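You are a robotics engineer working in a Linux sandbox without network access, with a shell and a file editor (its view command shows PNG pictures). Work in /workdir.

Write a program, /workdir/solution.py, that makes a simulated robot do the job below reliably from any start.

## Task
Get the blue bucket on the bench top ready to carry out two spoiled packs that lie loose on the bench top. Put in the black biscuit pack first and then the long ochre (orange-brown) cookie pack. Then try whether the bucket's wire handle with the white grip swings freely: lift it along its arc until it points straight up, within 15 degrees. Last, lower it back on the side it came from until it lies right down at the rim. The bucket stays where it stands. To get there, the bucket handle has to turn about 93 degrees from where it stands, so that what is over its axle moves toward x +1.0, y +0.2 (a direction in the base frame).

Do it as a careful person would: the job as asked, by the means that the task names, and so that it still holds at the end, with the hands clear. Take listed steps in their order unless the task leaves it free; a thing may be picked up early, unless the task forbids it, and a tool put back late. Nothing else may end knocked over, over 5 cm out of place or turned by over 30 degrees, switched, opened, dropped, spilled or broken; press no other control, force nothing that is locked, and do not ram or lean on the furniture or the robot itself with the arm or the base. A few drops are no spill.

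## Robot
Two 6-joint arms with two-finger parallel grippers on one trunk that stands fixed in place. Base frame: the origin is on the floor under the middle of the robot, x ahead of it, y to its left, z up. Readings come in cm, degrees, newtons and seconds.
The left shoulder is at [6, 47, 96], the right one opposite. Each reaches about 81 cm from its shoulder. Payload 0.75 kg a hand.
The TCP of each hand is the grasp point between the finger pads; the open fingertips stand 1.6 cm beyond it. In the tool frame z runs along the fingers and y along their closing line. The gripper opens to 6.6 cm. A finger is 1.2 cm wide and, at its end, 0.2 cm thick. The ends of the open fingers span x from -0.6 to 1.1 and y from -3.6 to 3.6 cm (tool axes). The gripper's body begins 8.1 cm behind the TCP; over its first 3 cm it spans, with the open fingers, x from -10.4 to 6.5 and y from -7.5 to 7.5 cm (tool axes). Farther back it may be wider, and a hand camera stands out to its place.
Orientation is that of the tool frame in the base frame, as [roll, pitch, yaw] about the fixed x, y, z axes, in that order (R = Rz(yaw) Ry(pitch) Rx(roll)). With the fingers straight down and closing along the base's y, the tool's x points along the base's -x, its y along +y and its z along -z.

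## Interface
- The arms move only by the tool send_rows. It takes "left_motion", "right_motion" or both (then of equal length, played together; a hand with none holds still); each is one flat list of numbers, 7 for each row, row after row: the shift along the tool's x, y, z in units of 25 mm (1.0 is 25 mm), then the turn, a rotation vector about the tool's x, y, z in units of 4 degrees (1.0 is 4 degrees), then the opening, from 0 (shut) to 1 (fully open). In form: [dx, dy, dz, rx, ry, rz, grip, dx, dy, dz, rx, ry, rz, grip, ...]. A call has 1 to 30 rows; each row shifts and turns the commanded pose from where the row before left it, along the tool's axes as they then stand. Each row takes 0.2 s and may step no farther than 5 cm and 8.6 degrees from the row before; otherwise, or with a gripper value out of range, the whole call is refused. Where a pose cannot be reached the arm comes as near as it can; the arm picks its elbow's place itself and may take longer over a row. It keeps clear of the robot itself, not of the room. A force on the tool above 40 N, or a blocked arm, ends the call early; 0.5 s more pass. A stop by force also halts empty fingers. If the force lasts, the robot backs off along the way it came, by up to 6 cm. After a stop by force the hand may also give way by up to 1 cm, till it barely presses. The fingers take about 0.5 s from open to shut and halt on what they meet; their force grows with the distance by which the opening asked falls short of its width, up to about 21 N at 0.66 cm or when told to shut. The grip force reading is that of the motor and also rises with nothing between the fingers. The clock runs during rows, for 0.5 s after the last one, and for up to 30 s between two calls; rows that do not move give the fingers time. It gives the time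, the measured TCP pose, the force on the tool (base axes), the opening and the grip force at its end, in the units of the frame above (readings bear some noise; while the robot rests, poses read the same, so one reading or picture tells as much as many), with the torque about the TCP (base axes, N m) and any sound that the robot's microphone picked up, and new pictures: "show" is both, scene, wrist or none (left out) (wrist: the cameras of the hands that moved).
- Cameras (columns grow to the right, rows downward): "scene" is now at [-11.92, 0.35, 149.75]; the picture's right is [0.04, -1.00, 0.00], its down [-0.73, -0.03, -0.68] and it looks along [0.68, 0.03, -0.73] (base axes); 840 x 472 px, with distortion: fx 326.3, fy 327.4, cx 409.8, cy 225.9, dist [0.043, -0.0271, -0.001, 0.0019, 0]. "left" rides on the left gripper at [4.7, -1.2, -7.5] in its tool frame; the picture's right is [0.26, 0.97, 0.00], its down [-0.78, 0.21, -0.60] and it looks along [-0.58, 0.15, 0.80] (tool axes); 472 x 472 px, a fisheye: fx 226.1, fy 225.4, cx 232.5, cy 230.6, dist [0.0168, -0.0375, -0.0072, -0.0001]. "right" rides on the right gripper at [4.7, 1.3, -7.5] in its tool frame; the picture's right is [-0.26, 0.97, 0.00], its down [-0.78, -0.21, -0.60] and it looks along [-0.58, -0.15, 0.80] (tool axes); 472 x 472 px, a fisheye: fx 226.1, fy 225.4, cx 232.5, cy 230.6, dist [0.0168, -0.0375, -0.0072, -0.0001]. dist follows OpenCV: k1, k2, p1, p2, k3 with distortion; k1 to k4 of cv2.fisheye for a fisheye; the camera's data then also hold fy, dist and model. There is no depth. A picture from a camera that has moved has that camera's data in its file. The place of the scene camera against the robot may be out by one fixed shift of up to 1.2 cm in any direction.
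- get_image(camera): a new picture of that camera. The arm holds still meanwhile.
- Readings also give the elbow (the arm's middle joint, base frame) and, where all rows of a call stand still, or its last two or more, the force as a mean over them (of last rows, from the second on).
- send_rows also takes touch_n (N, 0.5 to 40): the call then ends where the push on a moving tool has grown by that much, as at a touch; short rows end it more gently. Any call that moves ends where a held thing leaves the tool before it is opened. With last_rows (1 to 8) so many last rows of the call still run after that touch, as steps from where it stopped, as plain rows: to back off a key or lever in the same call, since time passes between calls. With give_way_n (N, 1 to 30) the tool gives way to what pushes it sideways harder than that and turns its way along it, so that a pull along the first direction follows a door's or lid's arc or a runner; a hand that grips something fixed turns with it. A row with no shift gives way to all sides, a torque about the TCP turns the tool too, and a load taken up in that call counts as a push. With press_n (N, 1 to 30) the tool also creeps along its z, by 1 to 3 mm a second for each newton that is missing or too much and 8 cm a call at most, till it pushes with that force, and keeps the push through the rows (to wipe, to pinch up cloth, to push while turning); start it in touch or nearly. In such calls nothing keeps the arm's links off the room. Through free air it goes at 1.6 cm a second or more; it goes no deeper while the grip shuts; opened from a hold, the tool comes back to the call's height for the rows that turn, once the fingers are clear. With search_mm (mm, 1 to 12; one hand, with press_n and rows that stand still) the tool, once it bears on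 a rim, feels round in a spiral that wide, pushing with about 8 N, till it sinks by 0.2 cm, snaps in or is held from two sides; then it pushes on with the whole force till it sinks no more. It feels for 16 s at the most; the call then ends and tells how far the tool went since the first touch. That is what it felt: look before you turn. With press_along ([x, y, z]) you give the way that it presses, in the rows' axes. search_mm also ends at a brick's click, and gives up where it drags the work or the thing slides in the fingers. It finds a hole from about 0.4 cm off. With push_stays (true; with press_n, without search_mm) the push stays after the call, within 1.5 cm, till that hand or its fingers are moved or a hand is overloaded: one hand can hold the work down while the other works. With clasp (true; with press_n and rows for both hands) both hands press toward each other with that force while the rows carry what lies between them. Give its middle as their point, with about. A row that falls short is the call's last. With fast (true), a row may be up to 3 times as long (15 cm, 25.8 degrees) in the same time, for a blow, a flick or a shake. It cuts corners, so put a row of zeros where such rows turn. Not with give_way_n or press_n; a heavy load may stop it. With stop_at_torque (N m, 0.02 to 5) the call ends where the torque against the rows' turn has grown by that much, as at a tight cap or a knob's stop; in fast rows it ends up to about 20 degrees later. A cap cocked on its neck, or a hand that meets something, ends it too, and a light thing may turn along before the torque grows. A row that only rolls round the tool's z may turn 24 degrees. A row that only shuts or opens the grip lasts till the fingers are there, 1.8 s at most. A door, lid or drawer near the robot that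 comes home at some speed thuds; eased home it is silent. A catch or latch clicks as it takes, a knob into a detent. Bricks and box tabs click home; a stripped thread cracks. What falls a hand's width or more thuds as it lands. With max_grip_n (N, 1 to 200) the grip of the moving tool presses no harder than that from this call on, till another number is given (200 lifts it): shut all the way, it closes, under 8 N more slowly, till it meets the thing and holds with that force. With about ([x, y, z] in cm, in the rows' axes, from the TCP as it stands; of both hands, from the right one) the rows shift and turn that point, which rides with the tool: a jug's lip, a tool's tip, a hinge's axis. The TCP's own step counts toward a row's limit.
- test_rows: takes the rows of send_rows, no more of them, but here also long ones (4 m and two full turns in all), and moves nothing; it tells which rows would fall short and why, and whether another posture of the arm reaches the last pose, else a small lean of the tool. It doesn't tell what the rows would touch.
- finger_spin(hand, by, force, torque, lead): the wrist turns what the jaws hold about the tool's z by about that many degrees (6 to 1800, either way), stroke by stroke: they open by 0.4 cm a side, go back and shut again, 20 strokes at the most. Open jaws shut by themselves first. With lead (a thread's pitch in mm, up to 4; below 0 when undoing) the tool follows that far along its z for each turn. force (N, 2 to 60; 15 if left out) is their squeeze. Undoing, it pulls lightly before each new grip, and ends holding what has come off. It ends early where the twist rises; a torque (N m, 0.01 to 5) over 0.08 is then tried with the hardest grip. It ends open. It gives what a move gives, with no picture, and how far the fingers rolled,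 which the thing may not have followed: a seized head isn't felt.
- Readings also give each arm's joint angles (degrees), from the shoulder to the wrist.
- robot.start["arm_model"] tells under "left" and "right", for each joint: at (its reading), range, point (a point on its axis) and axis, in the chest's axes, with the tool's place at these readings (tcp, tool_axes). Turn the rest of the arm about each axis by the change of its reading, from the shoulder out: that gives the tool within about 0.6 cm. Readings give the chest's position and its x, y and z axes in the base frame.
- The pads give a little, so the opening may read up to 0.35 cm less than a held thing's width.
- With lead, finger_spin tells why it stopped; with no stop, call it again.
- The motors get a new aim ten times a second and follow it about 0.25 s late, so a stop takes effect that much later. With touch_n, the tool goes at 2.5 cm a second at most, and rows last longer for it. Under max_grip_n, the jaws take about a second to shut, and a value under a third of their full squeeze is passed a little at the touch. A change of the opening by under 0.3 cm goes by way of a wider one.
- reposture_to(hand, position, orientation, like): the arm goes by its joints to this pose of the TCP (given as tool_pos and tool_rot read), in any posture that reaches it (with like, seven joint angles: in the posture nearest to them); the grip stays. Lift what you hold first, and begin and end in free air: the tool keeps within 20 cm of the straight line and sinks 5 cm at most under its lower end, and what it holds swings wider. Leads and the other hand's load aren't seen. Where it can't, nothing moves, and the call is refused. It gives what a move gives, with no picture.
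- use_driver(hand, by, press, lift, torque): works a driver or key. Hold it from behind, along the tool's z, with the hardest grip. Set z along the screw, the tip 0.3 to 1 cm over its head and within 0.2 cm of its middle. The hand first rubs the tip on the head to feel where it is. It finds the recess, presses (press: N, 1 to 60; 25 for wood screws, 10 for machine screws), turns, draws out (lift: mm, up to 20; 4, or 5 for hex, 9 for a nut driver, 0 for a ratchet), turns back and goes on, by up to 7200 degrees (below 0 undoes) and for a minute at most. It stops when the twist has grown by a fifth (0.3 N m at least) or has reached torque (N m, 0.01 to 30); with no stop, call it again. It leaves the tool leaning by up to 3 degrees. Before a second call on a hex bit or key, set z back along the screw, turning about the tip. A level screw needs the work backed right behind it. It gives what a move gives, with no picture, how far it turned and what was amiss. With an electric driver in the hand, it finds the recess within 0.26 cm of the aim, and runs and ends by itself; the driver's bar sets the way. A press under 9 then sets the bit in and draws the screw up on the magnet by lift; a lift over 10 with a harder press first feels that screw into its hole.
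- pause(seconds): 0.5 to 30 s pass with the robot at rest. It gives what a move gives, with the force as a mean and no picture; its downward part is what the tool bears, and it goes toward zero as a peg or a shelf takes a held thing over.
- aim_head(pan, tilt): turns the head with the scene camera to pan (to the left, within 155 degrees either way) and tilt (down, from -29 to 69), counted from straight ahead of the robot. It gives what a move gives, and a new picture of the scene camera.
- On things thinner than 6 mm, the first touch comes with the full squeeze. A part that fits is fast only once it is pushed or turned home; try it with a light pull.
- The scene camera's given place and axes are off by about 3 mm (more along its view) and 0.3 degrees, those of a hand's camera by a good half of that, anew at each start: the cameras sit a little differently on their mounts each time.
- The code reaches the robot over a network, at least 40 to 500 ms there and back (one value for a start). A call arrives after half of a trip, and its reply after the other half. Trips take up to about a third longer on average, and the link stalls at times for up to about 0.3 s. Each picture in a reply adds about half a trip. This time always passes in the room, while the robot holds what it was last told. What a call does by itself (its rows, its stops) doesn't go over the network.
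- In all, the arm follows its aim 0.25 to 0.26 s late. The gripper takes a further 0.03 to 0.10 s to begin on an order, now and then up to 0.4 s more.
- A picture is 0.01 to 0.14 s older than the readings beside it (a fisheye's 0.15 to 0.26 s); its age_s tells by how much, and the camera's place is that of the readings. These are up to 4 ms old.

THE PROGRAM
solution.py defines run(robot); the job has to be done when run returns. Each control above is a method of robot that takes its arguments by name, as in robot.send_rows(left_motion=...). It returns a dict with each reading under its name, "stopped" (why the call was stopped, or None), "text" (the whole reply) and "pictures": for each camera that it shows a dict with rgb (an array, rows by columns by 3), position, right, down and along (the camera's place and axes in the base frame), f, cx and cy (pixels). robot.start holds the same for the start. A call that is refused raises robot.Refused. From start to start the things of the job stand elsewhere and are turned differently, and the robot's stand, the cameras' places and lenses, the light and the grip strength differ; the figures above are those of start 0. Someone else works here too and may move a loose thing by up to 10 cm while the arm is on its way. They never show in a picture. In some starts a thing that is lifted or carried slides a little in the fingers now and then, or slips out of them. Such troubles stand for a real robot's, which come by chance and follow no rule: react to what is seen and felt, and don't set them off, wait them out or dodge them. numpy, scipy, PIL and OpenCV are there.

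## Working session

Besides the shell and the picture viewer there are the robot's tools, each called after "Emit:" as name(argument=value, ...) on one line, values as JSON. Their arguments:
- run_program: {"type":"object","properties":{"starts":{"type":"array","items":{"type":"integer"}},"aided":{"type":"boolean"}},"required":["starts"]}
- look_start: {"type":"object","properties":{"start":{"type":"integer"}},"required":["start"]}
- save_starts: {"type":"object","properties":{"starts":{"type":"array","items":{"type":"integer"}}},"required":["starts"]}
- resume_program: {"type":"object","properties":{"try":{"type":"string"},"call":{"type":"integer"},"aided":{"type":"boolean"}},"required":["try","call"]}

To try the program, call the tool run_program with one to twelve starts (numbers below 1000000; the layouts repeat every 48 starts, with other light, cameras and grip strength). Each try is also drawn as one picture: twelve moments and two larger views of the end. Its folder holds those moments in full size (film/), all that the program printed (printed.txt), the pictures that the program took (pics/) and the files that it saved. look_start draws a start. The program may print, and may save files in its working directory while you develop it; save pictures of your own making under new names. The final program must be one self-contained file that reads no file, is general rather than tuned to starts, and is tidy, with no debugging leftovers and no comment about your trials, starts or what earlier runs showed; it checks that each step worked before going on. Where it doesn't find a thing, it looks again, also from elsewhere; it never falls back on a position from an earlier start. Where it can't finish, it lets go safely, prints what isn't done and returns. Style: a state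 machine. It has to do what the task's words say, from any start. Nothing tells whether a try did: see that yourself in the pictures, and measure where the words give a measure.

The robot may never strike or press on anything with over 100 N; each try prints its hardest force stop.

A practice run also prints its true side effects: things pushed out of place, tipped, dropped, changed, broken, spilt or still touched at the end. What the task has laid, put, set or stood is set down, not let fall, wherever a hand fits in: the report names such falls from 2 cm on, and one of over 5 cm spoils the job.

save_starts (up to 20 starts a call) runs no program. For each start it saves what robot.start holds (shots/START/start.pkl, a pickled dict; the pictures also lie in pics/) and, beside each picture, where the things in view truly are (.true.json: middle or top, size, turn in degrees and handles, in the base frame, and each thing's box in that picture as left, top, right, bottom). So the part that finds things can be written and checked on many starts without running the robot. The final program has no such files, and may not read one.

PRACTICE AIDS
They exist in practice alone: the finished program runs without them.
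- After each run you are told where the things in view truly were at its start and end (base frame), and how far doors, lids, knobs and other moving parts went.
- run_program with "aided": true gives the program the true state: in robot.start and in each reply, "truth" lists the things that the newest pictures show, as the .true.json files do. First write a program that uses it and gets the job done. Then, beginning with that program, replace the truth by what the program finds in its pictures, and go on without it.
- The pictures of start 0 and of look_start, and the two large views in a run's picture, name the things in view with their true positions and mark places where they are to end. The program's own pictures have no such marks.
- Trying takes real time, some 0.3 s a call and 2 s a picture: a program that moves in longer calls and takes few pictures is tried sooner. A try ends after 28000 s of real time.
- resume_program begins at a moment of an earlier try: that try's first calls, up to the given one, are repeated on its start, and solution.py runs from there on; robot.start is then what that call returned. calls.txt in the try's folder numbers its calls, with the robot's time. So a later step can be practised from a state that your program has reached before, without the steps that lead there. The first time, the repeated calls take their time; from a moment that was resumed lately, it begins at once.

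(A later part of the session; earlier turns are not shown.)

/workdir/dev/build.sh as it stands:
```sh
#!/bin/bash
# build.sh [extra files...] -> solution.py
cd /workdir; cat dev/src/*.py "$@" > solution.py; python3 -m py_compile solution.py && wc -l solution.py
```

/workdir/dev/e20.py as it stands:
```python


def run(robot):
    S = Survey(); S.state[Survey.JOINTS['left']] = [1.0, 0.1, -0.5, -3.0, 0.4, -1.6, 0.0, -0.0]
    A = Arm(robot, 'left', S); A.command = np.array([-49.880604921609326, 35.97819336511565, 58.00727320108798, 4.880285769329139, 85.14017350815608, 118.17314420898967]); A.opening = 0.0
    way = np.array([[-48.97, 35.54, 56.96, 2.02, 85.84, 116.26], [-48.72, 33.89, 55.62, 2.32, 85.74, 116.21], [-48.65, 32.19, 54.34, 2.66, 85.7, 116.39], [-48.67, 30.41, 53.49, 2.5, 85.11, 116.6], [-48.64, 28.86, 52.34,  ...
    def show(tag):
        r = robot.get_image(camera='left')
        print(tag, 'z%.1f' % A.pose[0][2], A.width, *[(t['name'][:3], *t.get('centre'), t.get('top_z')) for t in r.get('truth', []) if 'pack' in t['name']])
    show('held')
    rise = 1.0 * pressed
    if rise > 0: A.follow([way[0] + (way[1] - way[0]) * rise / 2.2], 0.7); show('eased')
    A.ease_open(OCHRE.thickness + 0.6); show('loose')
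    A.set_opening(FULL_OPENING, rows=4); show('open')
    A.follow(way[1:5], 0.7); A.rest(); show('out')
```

Emit:
resume_program(try="038_start53", call=113, aided=true)

```text
start 53: the program ran to its end; ended at 295 s after 10 calls; force stops 0; side effects: none; picture: runs/051_start53/film.png
truly, at the start (base frame, cm): chocolate biscuit pack middle [36.3, -25.0, 88.7], turned 140.0 degrees; bucket middle [39.5, 6.1, 98.2], turned -89.0 degrees; cookie pack middle [45.5, 26.5, 88.3], turned -7.0 degrees; bucket handle middle [26.2, 5.9, 108.8], turned to 93.0 degrees (shut 93.0, open -93.0); stock carton left flap middle [58.8, -42.0, 108.6], turned to 52.3 degrees (shut -90.0, open 60.0)
truly, at the end (base frame, cm): chocolate biscuit pack middle [39.5, 6.2, 89.2]; bucket middle [39.5, 6.1, 98.2], turned -89.0 degrees; cookie pack middle [37.5, 7.1, 95.4]; bucket handle middle [26.2, 5.9, 108.8], turned to 93.0 degrees (shut 93.0, open -93.0); stock carton left flap middle [58.8, -42.0, 108.6], turned to 52.3 degrees (shut -90.0, open 60.0); checked cloth middle [63.5, 24.4, 86.9], its own corners [[60.6, 23.6, 85.1], [66.9, 17.8, 85.3], [57.6, 22.1, 85.2], [61.0, 37.9, 85.5]], 17% lying open
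truly, parts that move: bucket handle turns from 93 (shut) to -93 (open) degrees: 93 at the start, 93 to 93 on the way, 93 at the end; stock carton left flap turns from -90 (shut) to 60 (open) degrees: 52.3 at the start, 52.3 to 52.3 on the way, 52.3 at the end; clear key slides from 0 (shut) to 3 (open) mm: -0 at the start, -0 to -0 on the way, -0 at the end; print key slides from 0 (shut) to 3 (open) mm: -0 at the start, -0 to -0 on the way, -0 at the end; station power switch turns from -12 (shut) to 12 (open) degrees: 12 at the start, 12 to 12 on the way, 12 at the end; stock carton back flap turns from -90 (shut) to 60 (open) degrees: 38.2 at the start, 38.2 to 38.2 on the way, 38.2 at the end; label roll lid turns from 0 (shut) to 93 (open) degrees: -0 at the start, -0 to -0 on the way, -0 at the end; spray bottle trigger turns from 0 (shut) to 20 (open) degrees: -0 at the start, -0 to -0 on the way, -0 at the end
held z95.6 2.43 ('cho', 39.4, 6.3, 89.0, 93.2) ('coo', 37.3, 7.3, 94.7, 99.1)
eased z96.6 2.38 ('cho', 39.5, 6.2, 89.2, 93.2) ('coo', 37.4, 7.3, 95.5, 100.1)
loose z97.0 5.14 ('cho', 39.5, 6.2, 89.2, 93.2) ('coo', 37.5, 7.1, 95.4, 100.4)
open z97.2 6.59 ('cho', 39.5, 6.2, 89.2, 93.2) ('coo', 37.5, 7.1, 95.4, 100.4)
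out z104.6 6.59 ('cho', 39.5, 6.2, 89.2, 93.2) ('coo', 37.5, 7.1, 95.4, 100.4)
```

```bash
cd /workdir; for r in 036_start63 032_start10 032_start13 032_start22 036_start62; do OMP_NUM_THREADS=1 python3 dev/mkrel.py $r 1.0 0.7 | tail -1; done
```

```text
left call ['118'] miss [-0.23, -0.08, 0.35]
left call ['115'] miss [0.05, 0.0, 1.09]
right call ['117'] miss [0.78, -0.76, 1.05]
left call ['94'] miss [0.37, 0.65, 0.29]
left call ['86'] miss [-0.21, -0.45, 1.32]
```

```bash
cd /workdir && ls dev dev/src && cat dev/mkrel.py && cat dev/build.sh
```

```text
dev:
aid.py
build.sh
cal.pkl
cam0.py
dbg.py
e1.py
e10.py
e11.py
e12.py
e13.py
e14.py
e15.py
e16.py
e17.py
e18.py
e19.py
e2.py
e20.py
e3.py
e4.py
e5.py
e6.py
e7.py
e8.py
e9.py
fitb.py
lg.py
lg2.py
lib0.py
load.py
m0.png
m1.png
m2.png
m3.png
m4.png
m5.png
mkrel.py
mont.py
optplace.py
ovl.py
scenecams.pkl
sh.py
solution_038.py
src
src_025
src_036
src_old
strip.py
sub.py
summ.py
t1.py
t10.py
t11.py
t12.py
t13.py
t14.py
t15.py
t16.py
t17.py
t18.py
t19.py
t2.py
t20.py
t21.py
t22.py
t23.py
t24.py
t25.py
t26.py
t27.py
t28.py
t29.py
t3.py
t30.py
t31.py
t32.py
t33.py
t34.py
t35.py
t36.py
t37.py
t38.py
t39.py
t4.py
t40.py
t41.py
t42.py
t43.py
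t44.py
t45.py
t46.py
t47.py
t48.py
t49.py
t5.py
t50.py
t51.py
t52.py
t53.py
t54.py
t55.py
t56.py
t57.py
t58.py
t6.py
t60.py
t61.py
t62.py
t63.py
t6b.py
t7.py
t8.py
t9.py
t_shape.py
tight.pkl
tmp.pkl
tw.py
vw.py
z.png
zoom.py

dev/src:
00_head.py
10_geom.py
20_things.py
30_see.py
35_survey.py
37_find.py
40_plan.py
45_handle.py
50_arm.py
60_job.py
# mkrel.py run relax_factor exit_step : probe that redoes the last release of a logged run
import pickle,sys,re,os
exec(open('/workdir/dev/load.py').read())
d='/workdir/runs/'+sys.argv[1]; L=pickle.load(open(d+'/dbg.pkl','rb')); R=L['reads']; T=open(d+'/log.txt').read()
i=[i for i in range(1,len(R)-2) if R[i-1][6]<3.6 and 4.2<R[i][6]<5.4 and R[i-1][0]==R[i][0]][-1]; side=R[i][0]
fl=lambda s:[float(x) for x in s.split()] if ',' not in s else [float(x) for x in s.split(',')]
err=fl(re.findall(r'calibrate t\d+ cpu\d+ %s .*?array\(\[(.*?)\]'%side[0],T)[-1]); miss=fl(re.findall(r'release at .*? err \[(.*?)\]',T)[-1])
call=[l.split()[0] for l in open(d+'/calls.txt') if len(l.split())>2 and l.split()[0].isdigit() and abs(float(l.split()[1])-R[i-1][1])<0.35 and 'send_rows' in l]
V=[v for v in L['views'] if v['tag']=='share'][-1]; W=World(Bucket(*V['bucket']),V['carton'])
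q=R[i-1][2]+joint_errors(side,R[i-1][2],np.array(err)); way=way_out(W,side,q,None)[:7]
open('/workdir/dev/e20.py','w').write(f'''

def run(robot):
    S = Survey(); S.state[Survey.JOINTS['{side}']] = {err}
    A = Arm(robot, '{side}', S); A.command = np.array({R[i][3].tolist()}); A.opening = 0.0
    way = np.array({way.round(2).tolist()}); A.sense = np.sign(way[0] - way[1]); pressed = {miss[2]}
    def show(tag):
        r = robot.get_image(camera='{side}')
        print(tag, 'z%.1f' % A.pose[0][2], A.width, *[(t['name'][:3], *t.get('centre'), t.get('top_z')) for t in r.get('truth', []) if 'pack' in t['name']])
    show('held')
    rise = {sys.argv[2]} * pressed
    if rise > 0: A.follow([way[0] + (way[1] - way[0]) * rise / 2.2], 0.7); show('eased')
    A.ease_open(OCHRE.thickness + 0.6); show('loose')
    A.set_opening(FULL_OPENING, rows=4); show('open')
    A.follow(way[1:5], {sys.argv[3]}); A.rest(); show('out')
''')
print(side,'call',call,'miss',miss); os.system('/workdir/dev/build.sh dev/e20.py')
#!/bin/bash
# build.sh [extra files...] -> solution.py
cd /workdir; cat dev/src/*.py "$@" > solution.py; python3 -m py_compile solution.py && wc -l solution.py
```

```bash
cd /workdir && wc -l dev/src/* && sed -n 1,520p dev/src/60_job.py
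```

```text
   19 dev/src/00_head.py
  247 dev/src/10_geom.py
  152 dev/src/20_things.py
  166 dev/src/30_see.py
  105 dev/src/35_survey.py
  153 dev/src/37_find.py
  321 dev/src/40_plan.py
  101 dev/src/45_handle.py
  150 dev/src/50_arm.py
  477 dev/src/60_job.py
 1891 total


# ---------------------------------------------------------------- the job as a state machine

HEAD_AIMS = ((0, 44), (-20, 50), (20, 50), (0, 62))
MOST_TROUBLES, SCOOP_GRIP = 12, 12


class Job:
    """Each state is a method that does one step, checks it and returns the next state. Trouble leads to recover."""

    def __init__(self, robot):
        self.robot, self.survey = robot, Survey()
        self.arms = {side: Arm(robot, side, self.survey) for side in SHOULDER}
        self.arm = self.arms["right"]
        self.world = None
        self.uncalibrated = list(SHOULDER)
        self.packs_left = [BLACK, OCHRE]
        self.pack = self.under = self.ways = self.move = self.pickup = None
        self.looks = self.doubts = self.stagings = self.failed_carries = 0
        self.swing = self.stage = self.upright = None
        self.bite, self.swings_begun = BITE, 0
        self.raised = self.lowered = False
        self.troubles = 0

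    def run(self):
        state = self.survey_bench
        while state is not None:
            try:
                state = state()
            except (Trouble, ValueError, cv2.error) as trouble:
                print(f"Trouble in {state.__name__}: {trouble}")
                self.troubles += 1
                state = self.recover if self.troubles < MOST_TROUBLES + 4 else self.report

    def next_task(self):
        if self.troubles >= MOST_TROUBLES:
            return self.give_up
        if self.world is None:
            return self.survey_bench
        if self.uncalibrated:
            return self.calibrate
        if self.packs_left:
            return self.locate
        return self.check_handle if self.raised else self.plan_swing

    # ---- looking round

    def scene(self, aim=HEAD_AIMS[0]):
        return View.of_scene(self.robot.aim_head(pan=aim[0], tilt=aim[1])["pictures"]["scene"])

    def park(self):
        for arm in self.arms.values():
            if arm.off(HOME) > 5:
                arm.travel(self.world, HOME)

    def refresh(self):
        """See with the arms out of the way where the bucket stands now, and where the loose packs are."""
        self.park()
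        view, before = self.scene(), self.survey.bucket
        self.survey.loosen(0.1)
        if not self.survey.add(view) and not self.survey.restart(view):
            raise Trouble("the bucket is not in sight")
        if np.linalg.norm(self.survey.bucket.foot - before.foot) > 0.7:
            self.ways = None
        self.world = self.with_packs(replace(self.world, bucket=self.survey.bucket), view)

    def check_bucket_stands(self):
        view = self.scene()
        if bucket_has_moved(view, self.survey.camera(view), self.world.bucket):
            raise Trouble("the bucket is no longer where it stood")

    def with_packs(self, world, view):
        found = (find_pack(kind, view, self.survey.camera(view), world) for kind in self.packs_left)
        return replace(world, packs=tuple(pack for pack in found if pack is not None))

    def look_down(self, place, height):
        """A hand's view of a place from above. The other arm takes over if the place is far."""
        distance = {side: np.linalg.norm((place - shoulder)[:2]) for side, shoulder in SHOULDER.items()}
        nearer = min(distance, key=distance.get)
        if self.arm.side != nearer and distance[self.arm.side] > 67:
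            self.park()
            self.arm = self.arms[nearer]
        guesses = [np.array([bearing(place - SHOULDER[self.arm.side]), 20, 50, 0, 70, twist]) for twist in (0, 140)]
        self.arm.travel(self.world, overlook(self.world, self.arm.side, place, height, guesses))
        return self.arm.look()

    def peer(self, kind):
        """The pack as a hand sees it in the bucket, or None."""
        view = self.look_down(self.world.bucket.foot, 38)
        return find_in_bucket(kind, view, self.survey.camera(view), self.world.bucket)

    def other_views(self):
        """Views of the bench with the head turned, and then from the hands."""
        for aim in HEAD_AIMS[1:]:
            yield self.scene(aim)
        for side, across in (("right", -18), ("left", 18)):
            self.park()
            self.arm = self.arms[side]
            for q in lookouts(self.world, side, self.world.bucket.foot + [0, across, 0], 3):
                self.arm.travel(self.world, q)
                yield self.arm.look()

    def survey_bench(self):
        for aim in HEAD_AIMS:
            view = self.scene(aim)
            carton = find_carton(view, self.survey.camera(view)) if self.survey.restart(view) else None
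            if carton is not None:
                self.world = self.with_packs(World(self.survey.bucket, carton), view)
                return self.calibrate
        raise Trouble("the bucket and the carton are not both in sight")

    def calibrate(self):
        """Learn how an arm's joints misread, from how the bucket looks from several of its postures."""
        self.arm, views = self.arms[self.uncalibrated[0]], []
        for q in lookouts(self.world, self.arm.side, self.world.bucket.foot + 16 * UP, 4 + min(self.troubles, 3)):
            self.arm.travel(self.world, q)
            views.append(self.arm.look())
        self.park()
        self.survey.mount(self.arm.side, mount_shift(views))
        if sum(self.survey.add(view) for view in views) < 3:
            raise Trouble(f"the {self.arm.side} hand saw too little of the bucket")
        self.world = replace(self.world, bucket=self.survey.bucket)
        self.uncalibrated.pop(0)
        return self.next_task()

    # ---- the packs

    @property
    def kind(self):
        return self.packs_left[0]

    @property
    def held(self):
        return self.move.hold.held(self.kind)

    def holds_pack(self):
        return bool(self.packs_left) and self.arm.opening == 0 and self.arm.width > 0.5

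    def note_pack(self, pack):
        self.pack, self.world = pack, self.world.including(pack)

    def locate(self):
        self.refresh()
        self.looks = 0
        self.pack = next((pack for pack in self.world.packs if pack.kind is self.kind), None)
        return self.seek if self.pack is None else self.choose

    def seek(self):
        """Look for a pack that the head doesn't see: in the bucket, and all over the bench."""
        if self.peer(self.kind) is not None:
            return self.check_bucket
        self.park()
        for view in self.other_views():
            pack = find_pack(self.kind, view, self.survey.camera(view), self.world)
            if pack is not None:
                self.note_pack(pack)
                return self.choose
        raise Trouble(f"the {self.kind.name} is nowhere to be seen")

    def choose(self):
        world = self.world.without(self.kind)
        if self.ways is None:
            self.ways = ways_into_bucket(world, self.kind, self.under)
        self.move = choose_move(world, self.pack, self.ways, may_stage=self.stagings < 3)
        if self.move is None and self.looks == 0:
            return self.inspect
        if self.move is None:
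            raise Trouble(f"no arm can get at the {self.kind.name}")
        if self.move.side != self.arm.side:
            self.park()
        self.arm = self.arms[self.move.side]
        return self.reach

    def follow_pack(self, view):
        """Take the pack's place from a close view."""
        seen = find_pack(self.kind, view, self.survey.camera(view), self.world, self.pack)
        if seen is None:
            raise Trouble(f"the {self.kind.name} is no longer there")
        self.note_pack(seen)

    def inspect(self):
        """No arm seems able to take the pack, so see from close by how it truly stands."""
        self.looks += 1
        self.follow_pack(self.look_down(self.pack.centre, 28))
        return self.choose

    def reach(self):
        """Bring the hand over the pack, and see from there where the pack truly stands."""
        self.arm.set_opening(FULL_OPENING)
        self.looks += 1
        if self.looks > 7:
            raise Trouble(f"the {self.kind.name} doesn't seem to stand still")
        approach, _, price = best_grasp(self.world.without(self.kind), self.arm.side, self.move.hold, self.pack)
        if price == np.inf:
            return self.choose
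        over = approach[0] + [0, -12, 0, 0, 0, 0]
        guesses = [over, np.append(over[:5], wrap(over[5] + 180))]
        self.arm.travel(self.world, overlook(self.world, self.arm.side, self.pack.centre, 22, guesses))
        before = self.pack
        self.follow_pack(self.arm.look())
        moved = np.linalg.norm(self.pack.centre - before.centre) + abs(wrap(self.pack.yaw - before.yaw, 180)) / 10
        if self.pack.flat != before.flat or moved > 5:
            return self.choose
        return self.grasp if moved < 2 else self.reach

    def grasp(self):
        """Go in round the pack while it stays where it was seen, close on it and lift it."""
        approach, lift, price = best_grasp(self.world.without(self.kind), self.arm.side, self.move.hold, self.pack)
        if price == np.inf:
            return self.choose
        self.arm.travel(self.world, approach[0])
        for part in (approach[:1], approach[1:3], approach[3:]):
            self.arm.creep(part)
            self.arm.settle(part[-1])
            view = self.arm.look()
            if pack_share(self.pack, view, self.survey.camera(view), self.world) < 0.6 - 0.08 * self.doubts:
                self.doubts = min(self.doubts + 1, 3)
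                raise Trouble(f"the {self.kind.name} is not between the fingers")
        self.pickup = replace(self.move, goal=approach[-1], into_bucket=False)
        force, least = (SCOOP_GRIP, 0.8) if self.pack.flat else (self.kind.grip, 1.4)
        if self.arm.shut(force) < least:
            self.arm.set_opening(FULL_OPENING, rows=6)
            raise Trouble(f"the fingers missed the {self.kind.name}")
        self.world = self.world.without(self.kind)
        self.looks = self.doubts = self.failed_carries = 0
        self.arm.follow(lift[1:], 1.0)
        if not self.holds_pack():
            raise Trouble(f"the {self.kind.name} slipped out")
        return self.put_in if self.move.into_bucket else self.set_down

    def lower_and_release(self, way_in):
        self.arm.follow(way_in[:-2], 1.5)
        self.arm.follow(way_in[-2:], 0.7)
        if not self.move.into_bucket:
            self.arm.settle(way_in[-1])
        if not self.holds_pack():
            raise Trouble(f"the {self.kind.name} slipped out")
        self.arm.ease_open(self.kind.thickness + 0.6)
        self.arm.set_opening(FULL_OPENING, rows=4)

    def put_in(self):
        way = way_out(self.world, self.arm.side, self.move.goal, self.held)
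        self.arm.travel(self.world, way[-1], self.held, 2.5)
        if self.failed_carries == 0:
            self.check_bucket_stands()
        self.lower_and_release(way[::-1])
        self.arm.follow(way, 2.0)
        return self.check_bucket

    def set_down(self):
        """Stand the pack on the bench, where it can be taken in a better way."""
        side, goal = self.arm.side, self.move.goal
        way = straight(side, goal, 5 * UP)
        self.stagings += 1
        self.arm.travel(self.world, way[-1], self.held, 2.5)
        self.lower_and_release(way[::-1])
        pack = self.held.moved_to(*tool_pose(side, goal))
        self.note_pack(Pack.resting(self.kind, *pack.centre[:2], pack.yaw))
        self.arm.follow(straight(side, goal, -APPROACH * tool_pose(side, goal)[1][:, 2]), 1.5)
        return self.choose if self.troubles < MOST_TROUBLES else self.give_up

    def check_bucket(self):
        self.under = self.peer(self.kind) or self.under
        if self.under is None or self.under.kind is not self.kind:
            raise Trouble(f"the {self.kind.name} is not in the bucket")
        print(f"The {self.kind.name} is in the bucket.")
        self.world = self.world.without(self.packs_left.pop(0))
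        self.ways, self.stagings = None, 0
        return self.next_task()

    # ---- the handle

    def wire_posture(self, stage, deeper=0.0):
        return self.swing.postures(self.world.bucket, self.bite + deeper)[1][stage]

    def arc_posture(self, stage):
        return self.wire_posture(stage, CAGE_DEPTH if self.swing.loose else 0.0)

    def wire_approach(self):
        return self.swing.postures(self.world.bucket, self.bite)[0]

    def tilt(self):
        view = self.scene()
        return bucket_tilt(view, self.survey.camera(view), self.world.bucket)

    def plan_swing(self):
        self.refresh()
        swings = plan_swings(self.world)
        if not swings:
            raise Trouble("no arm can take the handle through its swing")
        self.swing, self.bite = swings[self.swings_begun // 2 % len(swings)], BITE
        self.arm = self.arms[self.swing.side]
        self.swings_begun += 1
        self.arm.travel(self.world, self.wire_approach()[0])
        self.arm.set_opening(WIRE_OPENING)
        self.check_bucket_stands()
        return self.pinch

    def pinch_at(self, stage):
        """Close the fingertips on the wire at just the bite; false if they hold nothing."""
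        goal = self.wire_posture(stage)
        self.arm.creep([goal])
        self.arm.settle(goal, self.swing.outward(self.world.bucket, stage))
        return self.arm.shut(200) > 0.2

    def pinch(self):
        """Take the resting wire. Fingers that miss it may have nudged the bucket, so it is measured each time."""
        for _ in range(3):
            self.survey.add(self.scene())
            self.survey.add(self.arm.look())
            self.world = replace(self.world, bucket=self.survey.bucket)
            if not followable(self.wire_approach()):
                raise Trouble("the wire is out of reach")
            self.upright = self.tilt()
            self.arm.creep(self.wire_approach()[:-1])
            if self.pinch_at(0):
                self.stage = 0
                return self.pass_rim
            self.arm.set_opening(WIRE_OPENING)
            self.arm.follow(self.wire_approach()[::-1], 1.5)
            self.survey.loosen(0.5)
            self.bite += BITE_STEP
        raise Trouble("the fingertips did not find the wire")

    def along_rim(self, stages):
        """Move the pinched wire from stage to stage; false as soon as a fingertip catches on the rim."""
        self.arm.trim = np.zeros(6)
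        for self.stage in stages:
            goal = self.wire_posture(self.stage)
            self.arm.creep([goal])
            if self.arm.off(goal) > 0.65:
                self.arm.creep([goal])
            if self.arm.width < 0.2:
                raise Trouble("the wire slipped out")
            if self.arm.off(goal) > 0.65 or np.linalg.norm(self.tilt() - self.upright) > 3.3:
                return False
        return True

    def take_shallower(self, stage):
        """Go back to where the rim leaves the fingers free, and pinch the wire nearer to their tips."""
        self.arm.trim = np.zeros(6)
        stages = np.linspace(self.stage, stage, abs(stage - self.stage) + 1, dtype=int)
        self.arm.creep([self.wire_posture(k) for k in stages])
        self.arm.settle(self.wire_posture(stage), self.swing.outward(self.world.bucket, stage))
        self.stage, self.bite = stage, self.bite - BITE_STEP
        self.arm.set_opening(CAGE_OPENING, rows=4)
        if self.bite < BITE - 0.8 or not self.pinch_at(stage):
            raise Trouble("the fingertips can't take the wire past the rim")

    def pass_rim(self):
        while not self.along_rim(range(1, OVER_RIM + 1)):
            self.take_shallower(0)
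        if self.swing.loose:
            self.arm.settle(self.wire_posture(OVER_RIM), self.swing.outward(self.world.bucket, OVER_RIM))
            self.arm.set_opening(CAGE_OPENING, rows=4)
        return self.raise_handle

    def along_arc(self, stages):
        """Lead the wire from stage to stage above the rim."""
        for stage in stages:
            goal = self.arc_posture(stage)
            self.arm.creep([goal])
            if self.arm.off(goal) > 1.2:
                raise Trouble("the hand doesn't keep to the handle's arc")
            self.stage = stage

    def raise_handle(self):
        """Lift the handle till it points up, and feel there that the wire is still between the fingers."""
        top = len(self.swing.lifts()) - 1
        self.along_arc(range(self.stage, top + 1))
        self.arm.settle(self.arc_posture(top))
        self.raised = self.arm.shut(200) > 0.2
        if not self.raised:
            raise Trouble("the wire was lost on the way up")
        print("The handle swings up freely.")
        if self.swing.loose:
            self.arm.set_opening(CAGE_OPENING, rows=4)
        return self.lower_handle

    def lower_handle(self):
        self.arm.trim = np.zeros(6)
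        self.along_arc(range(self.stage, OVER_RIM - 1, -1))
        if self.swing.loose:
            self.arm.settle(self.arc_posture(OVER_RIM))
            self.arm.creep([self.wire_posture(OVER_RIM, CAGE_DEPTH / 2)])
            self.bite += BITE_STEP
            if not self.pinch_at(OVER_RIM):
                raise Trouble("the wire slipped off over the rim")
        while not self.along_rim(range(OVER_RIM - 1, -1, -1)):
            self.take_shallower(OVER_RIM)
        self.stage = None
        self.arm.set_opening(WIRE_OPENING, rows=4)
        self.arm.follow(self.wire_approach()[::-1], 1.5)
        return self.check_handle

    def check_handle(self):
        """With the arms out of the way, the handle has to be seen at rest on the side that it came from."""
        self.park()
        self.survey.loosen(0.5)
        for view in chain([self.scene()], self.other_views()):
            if self.survey.add(view, resting=False):
                self.lowered = handle_rests(view, self.survey.camera(view), self.survey.bucket)
            if self.lowered:
                break
        self.park()
        return self.report

    # ---- when something goes wrong

    def back_off(self):
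        side, q, fingers = self.arm.side, self.arm.posture, self.arm.pose[1][:, 2]
        paths = (straight(side, q, shift) for shift in (-7 * fingers, 7 * unit(UP - fingers), -3 * fingers, 7 * UP))
        self.arm.follow(next((path for path in paths if np.isfinite(path).all()), [q]), 1.5)

    def withdraw(self, held=None):
        """Get the hand out of the bucket, or back from whatever it is close to."""
        side, q, pos = self.arm.side, self.arm.posture, self.arm.pose[0]
        if self.world.bucket.polar(pos)[0] < RIM_RADIUS - 2 and pos[2] < RIM_Z + 12:
            self.arm.follow(way_out(self.world, side, q, held), 2.0)
        elif pos[2] < BENCH_Z + 11 or free_gap(self.world, side, q) < 2:
            self.back_off()

    def leave_wire(self):
        """Go back down the handle's arc, as the wire may still be between the fingers, and let go of it there."""
        stage, self.stage = self.stage, None
        if stage > OVER_RIM:
            self.arm.set_opening(CAGE_OPENING)
            self.arm.creep([self.arc_posture(k) for k in range(stage, OVER_RIM - 1, -1)])
        elif stage < OVER_RIM and self.arm.opening == 0 and self.arm.width > 0.2:
            self.arm.creep([self.wire_posture(k) for k in range(stage, -1, -1)])
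        self.arm.set_opening(WIRE_OPENING, rows=6)
        self.back_off()
        return self.next_task()

    def aim_anew(self):
        """See again where the bucket stands, and how the pack in the hand can go in."""
        self.arm.travel(self.world, HOME, self.held, 2.5)
        self.refresh()
        self.world = self.world.without(self.kind)
        self.move = replace(self.move, goal=deepest_posture(self.world, self.arm.side, self.held, self.under)[0])
        return self.put_in

    def recover(self):
        """Go on with a pack that is still in the hand, or put it back; else get clear and take the task up anew."""
        self.arm.rest()
        self.arm.trim = np.zeros(6)
        if self.world is None:
            return self.next_task()
        if self.stage is not None:
            return self.leave_wire
        if self.holds_pack():
            self.failed_carries += 1
            if self.failed_carries > 2 or self.troubles >= MOST_TROUBLES:
                self.move = self.pickup
            self.withdraw(self.held)
            return self.aim_anew if self.move.into_bucket else self.set_down
        self.arm.set_opening(FULL_OPENING if self.packs_left else WIRE_OPENING, rows=6)
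        self.withdraw()
        return self.next_task()

    def give_up(self):
        if self.world is not None:
            self.park()
        return self.report

    def report(self):
        undone = [f"the {kind.name} is not in the bucket" for kind in self.packs_left]
        if not self.raised:
            undone.append("the handle has not been swung up and back")
        elif not self.lowered:
            undone.append("the handle was not seen back at the rim")
        print("Not done: " + "; ".join(undone) if undone else "The handle lies at the rim again. All is done.")


def run(robot):
    Job(robot).run()
```

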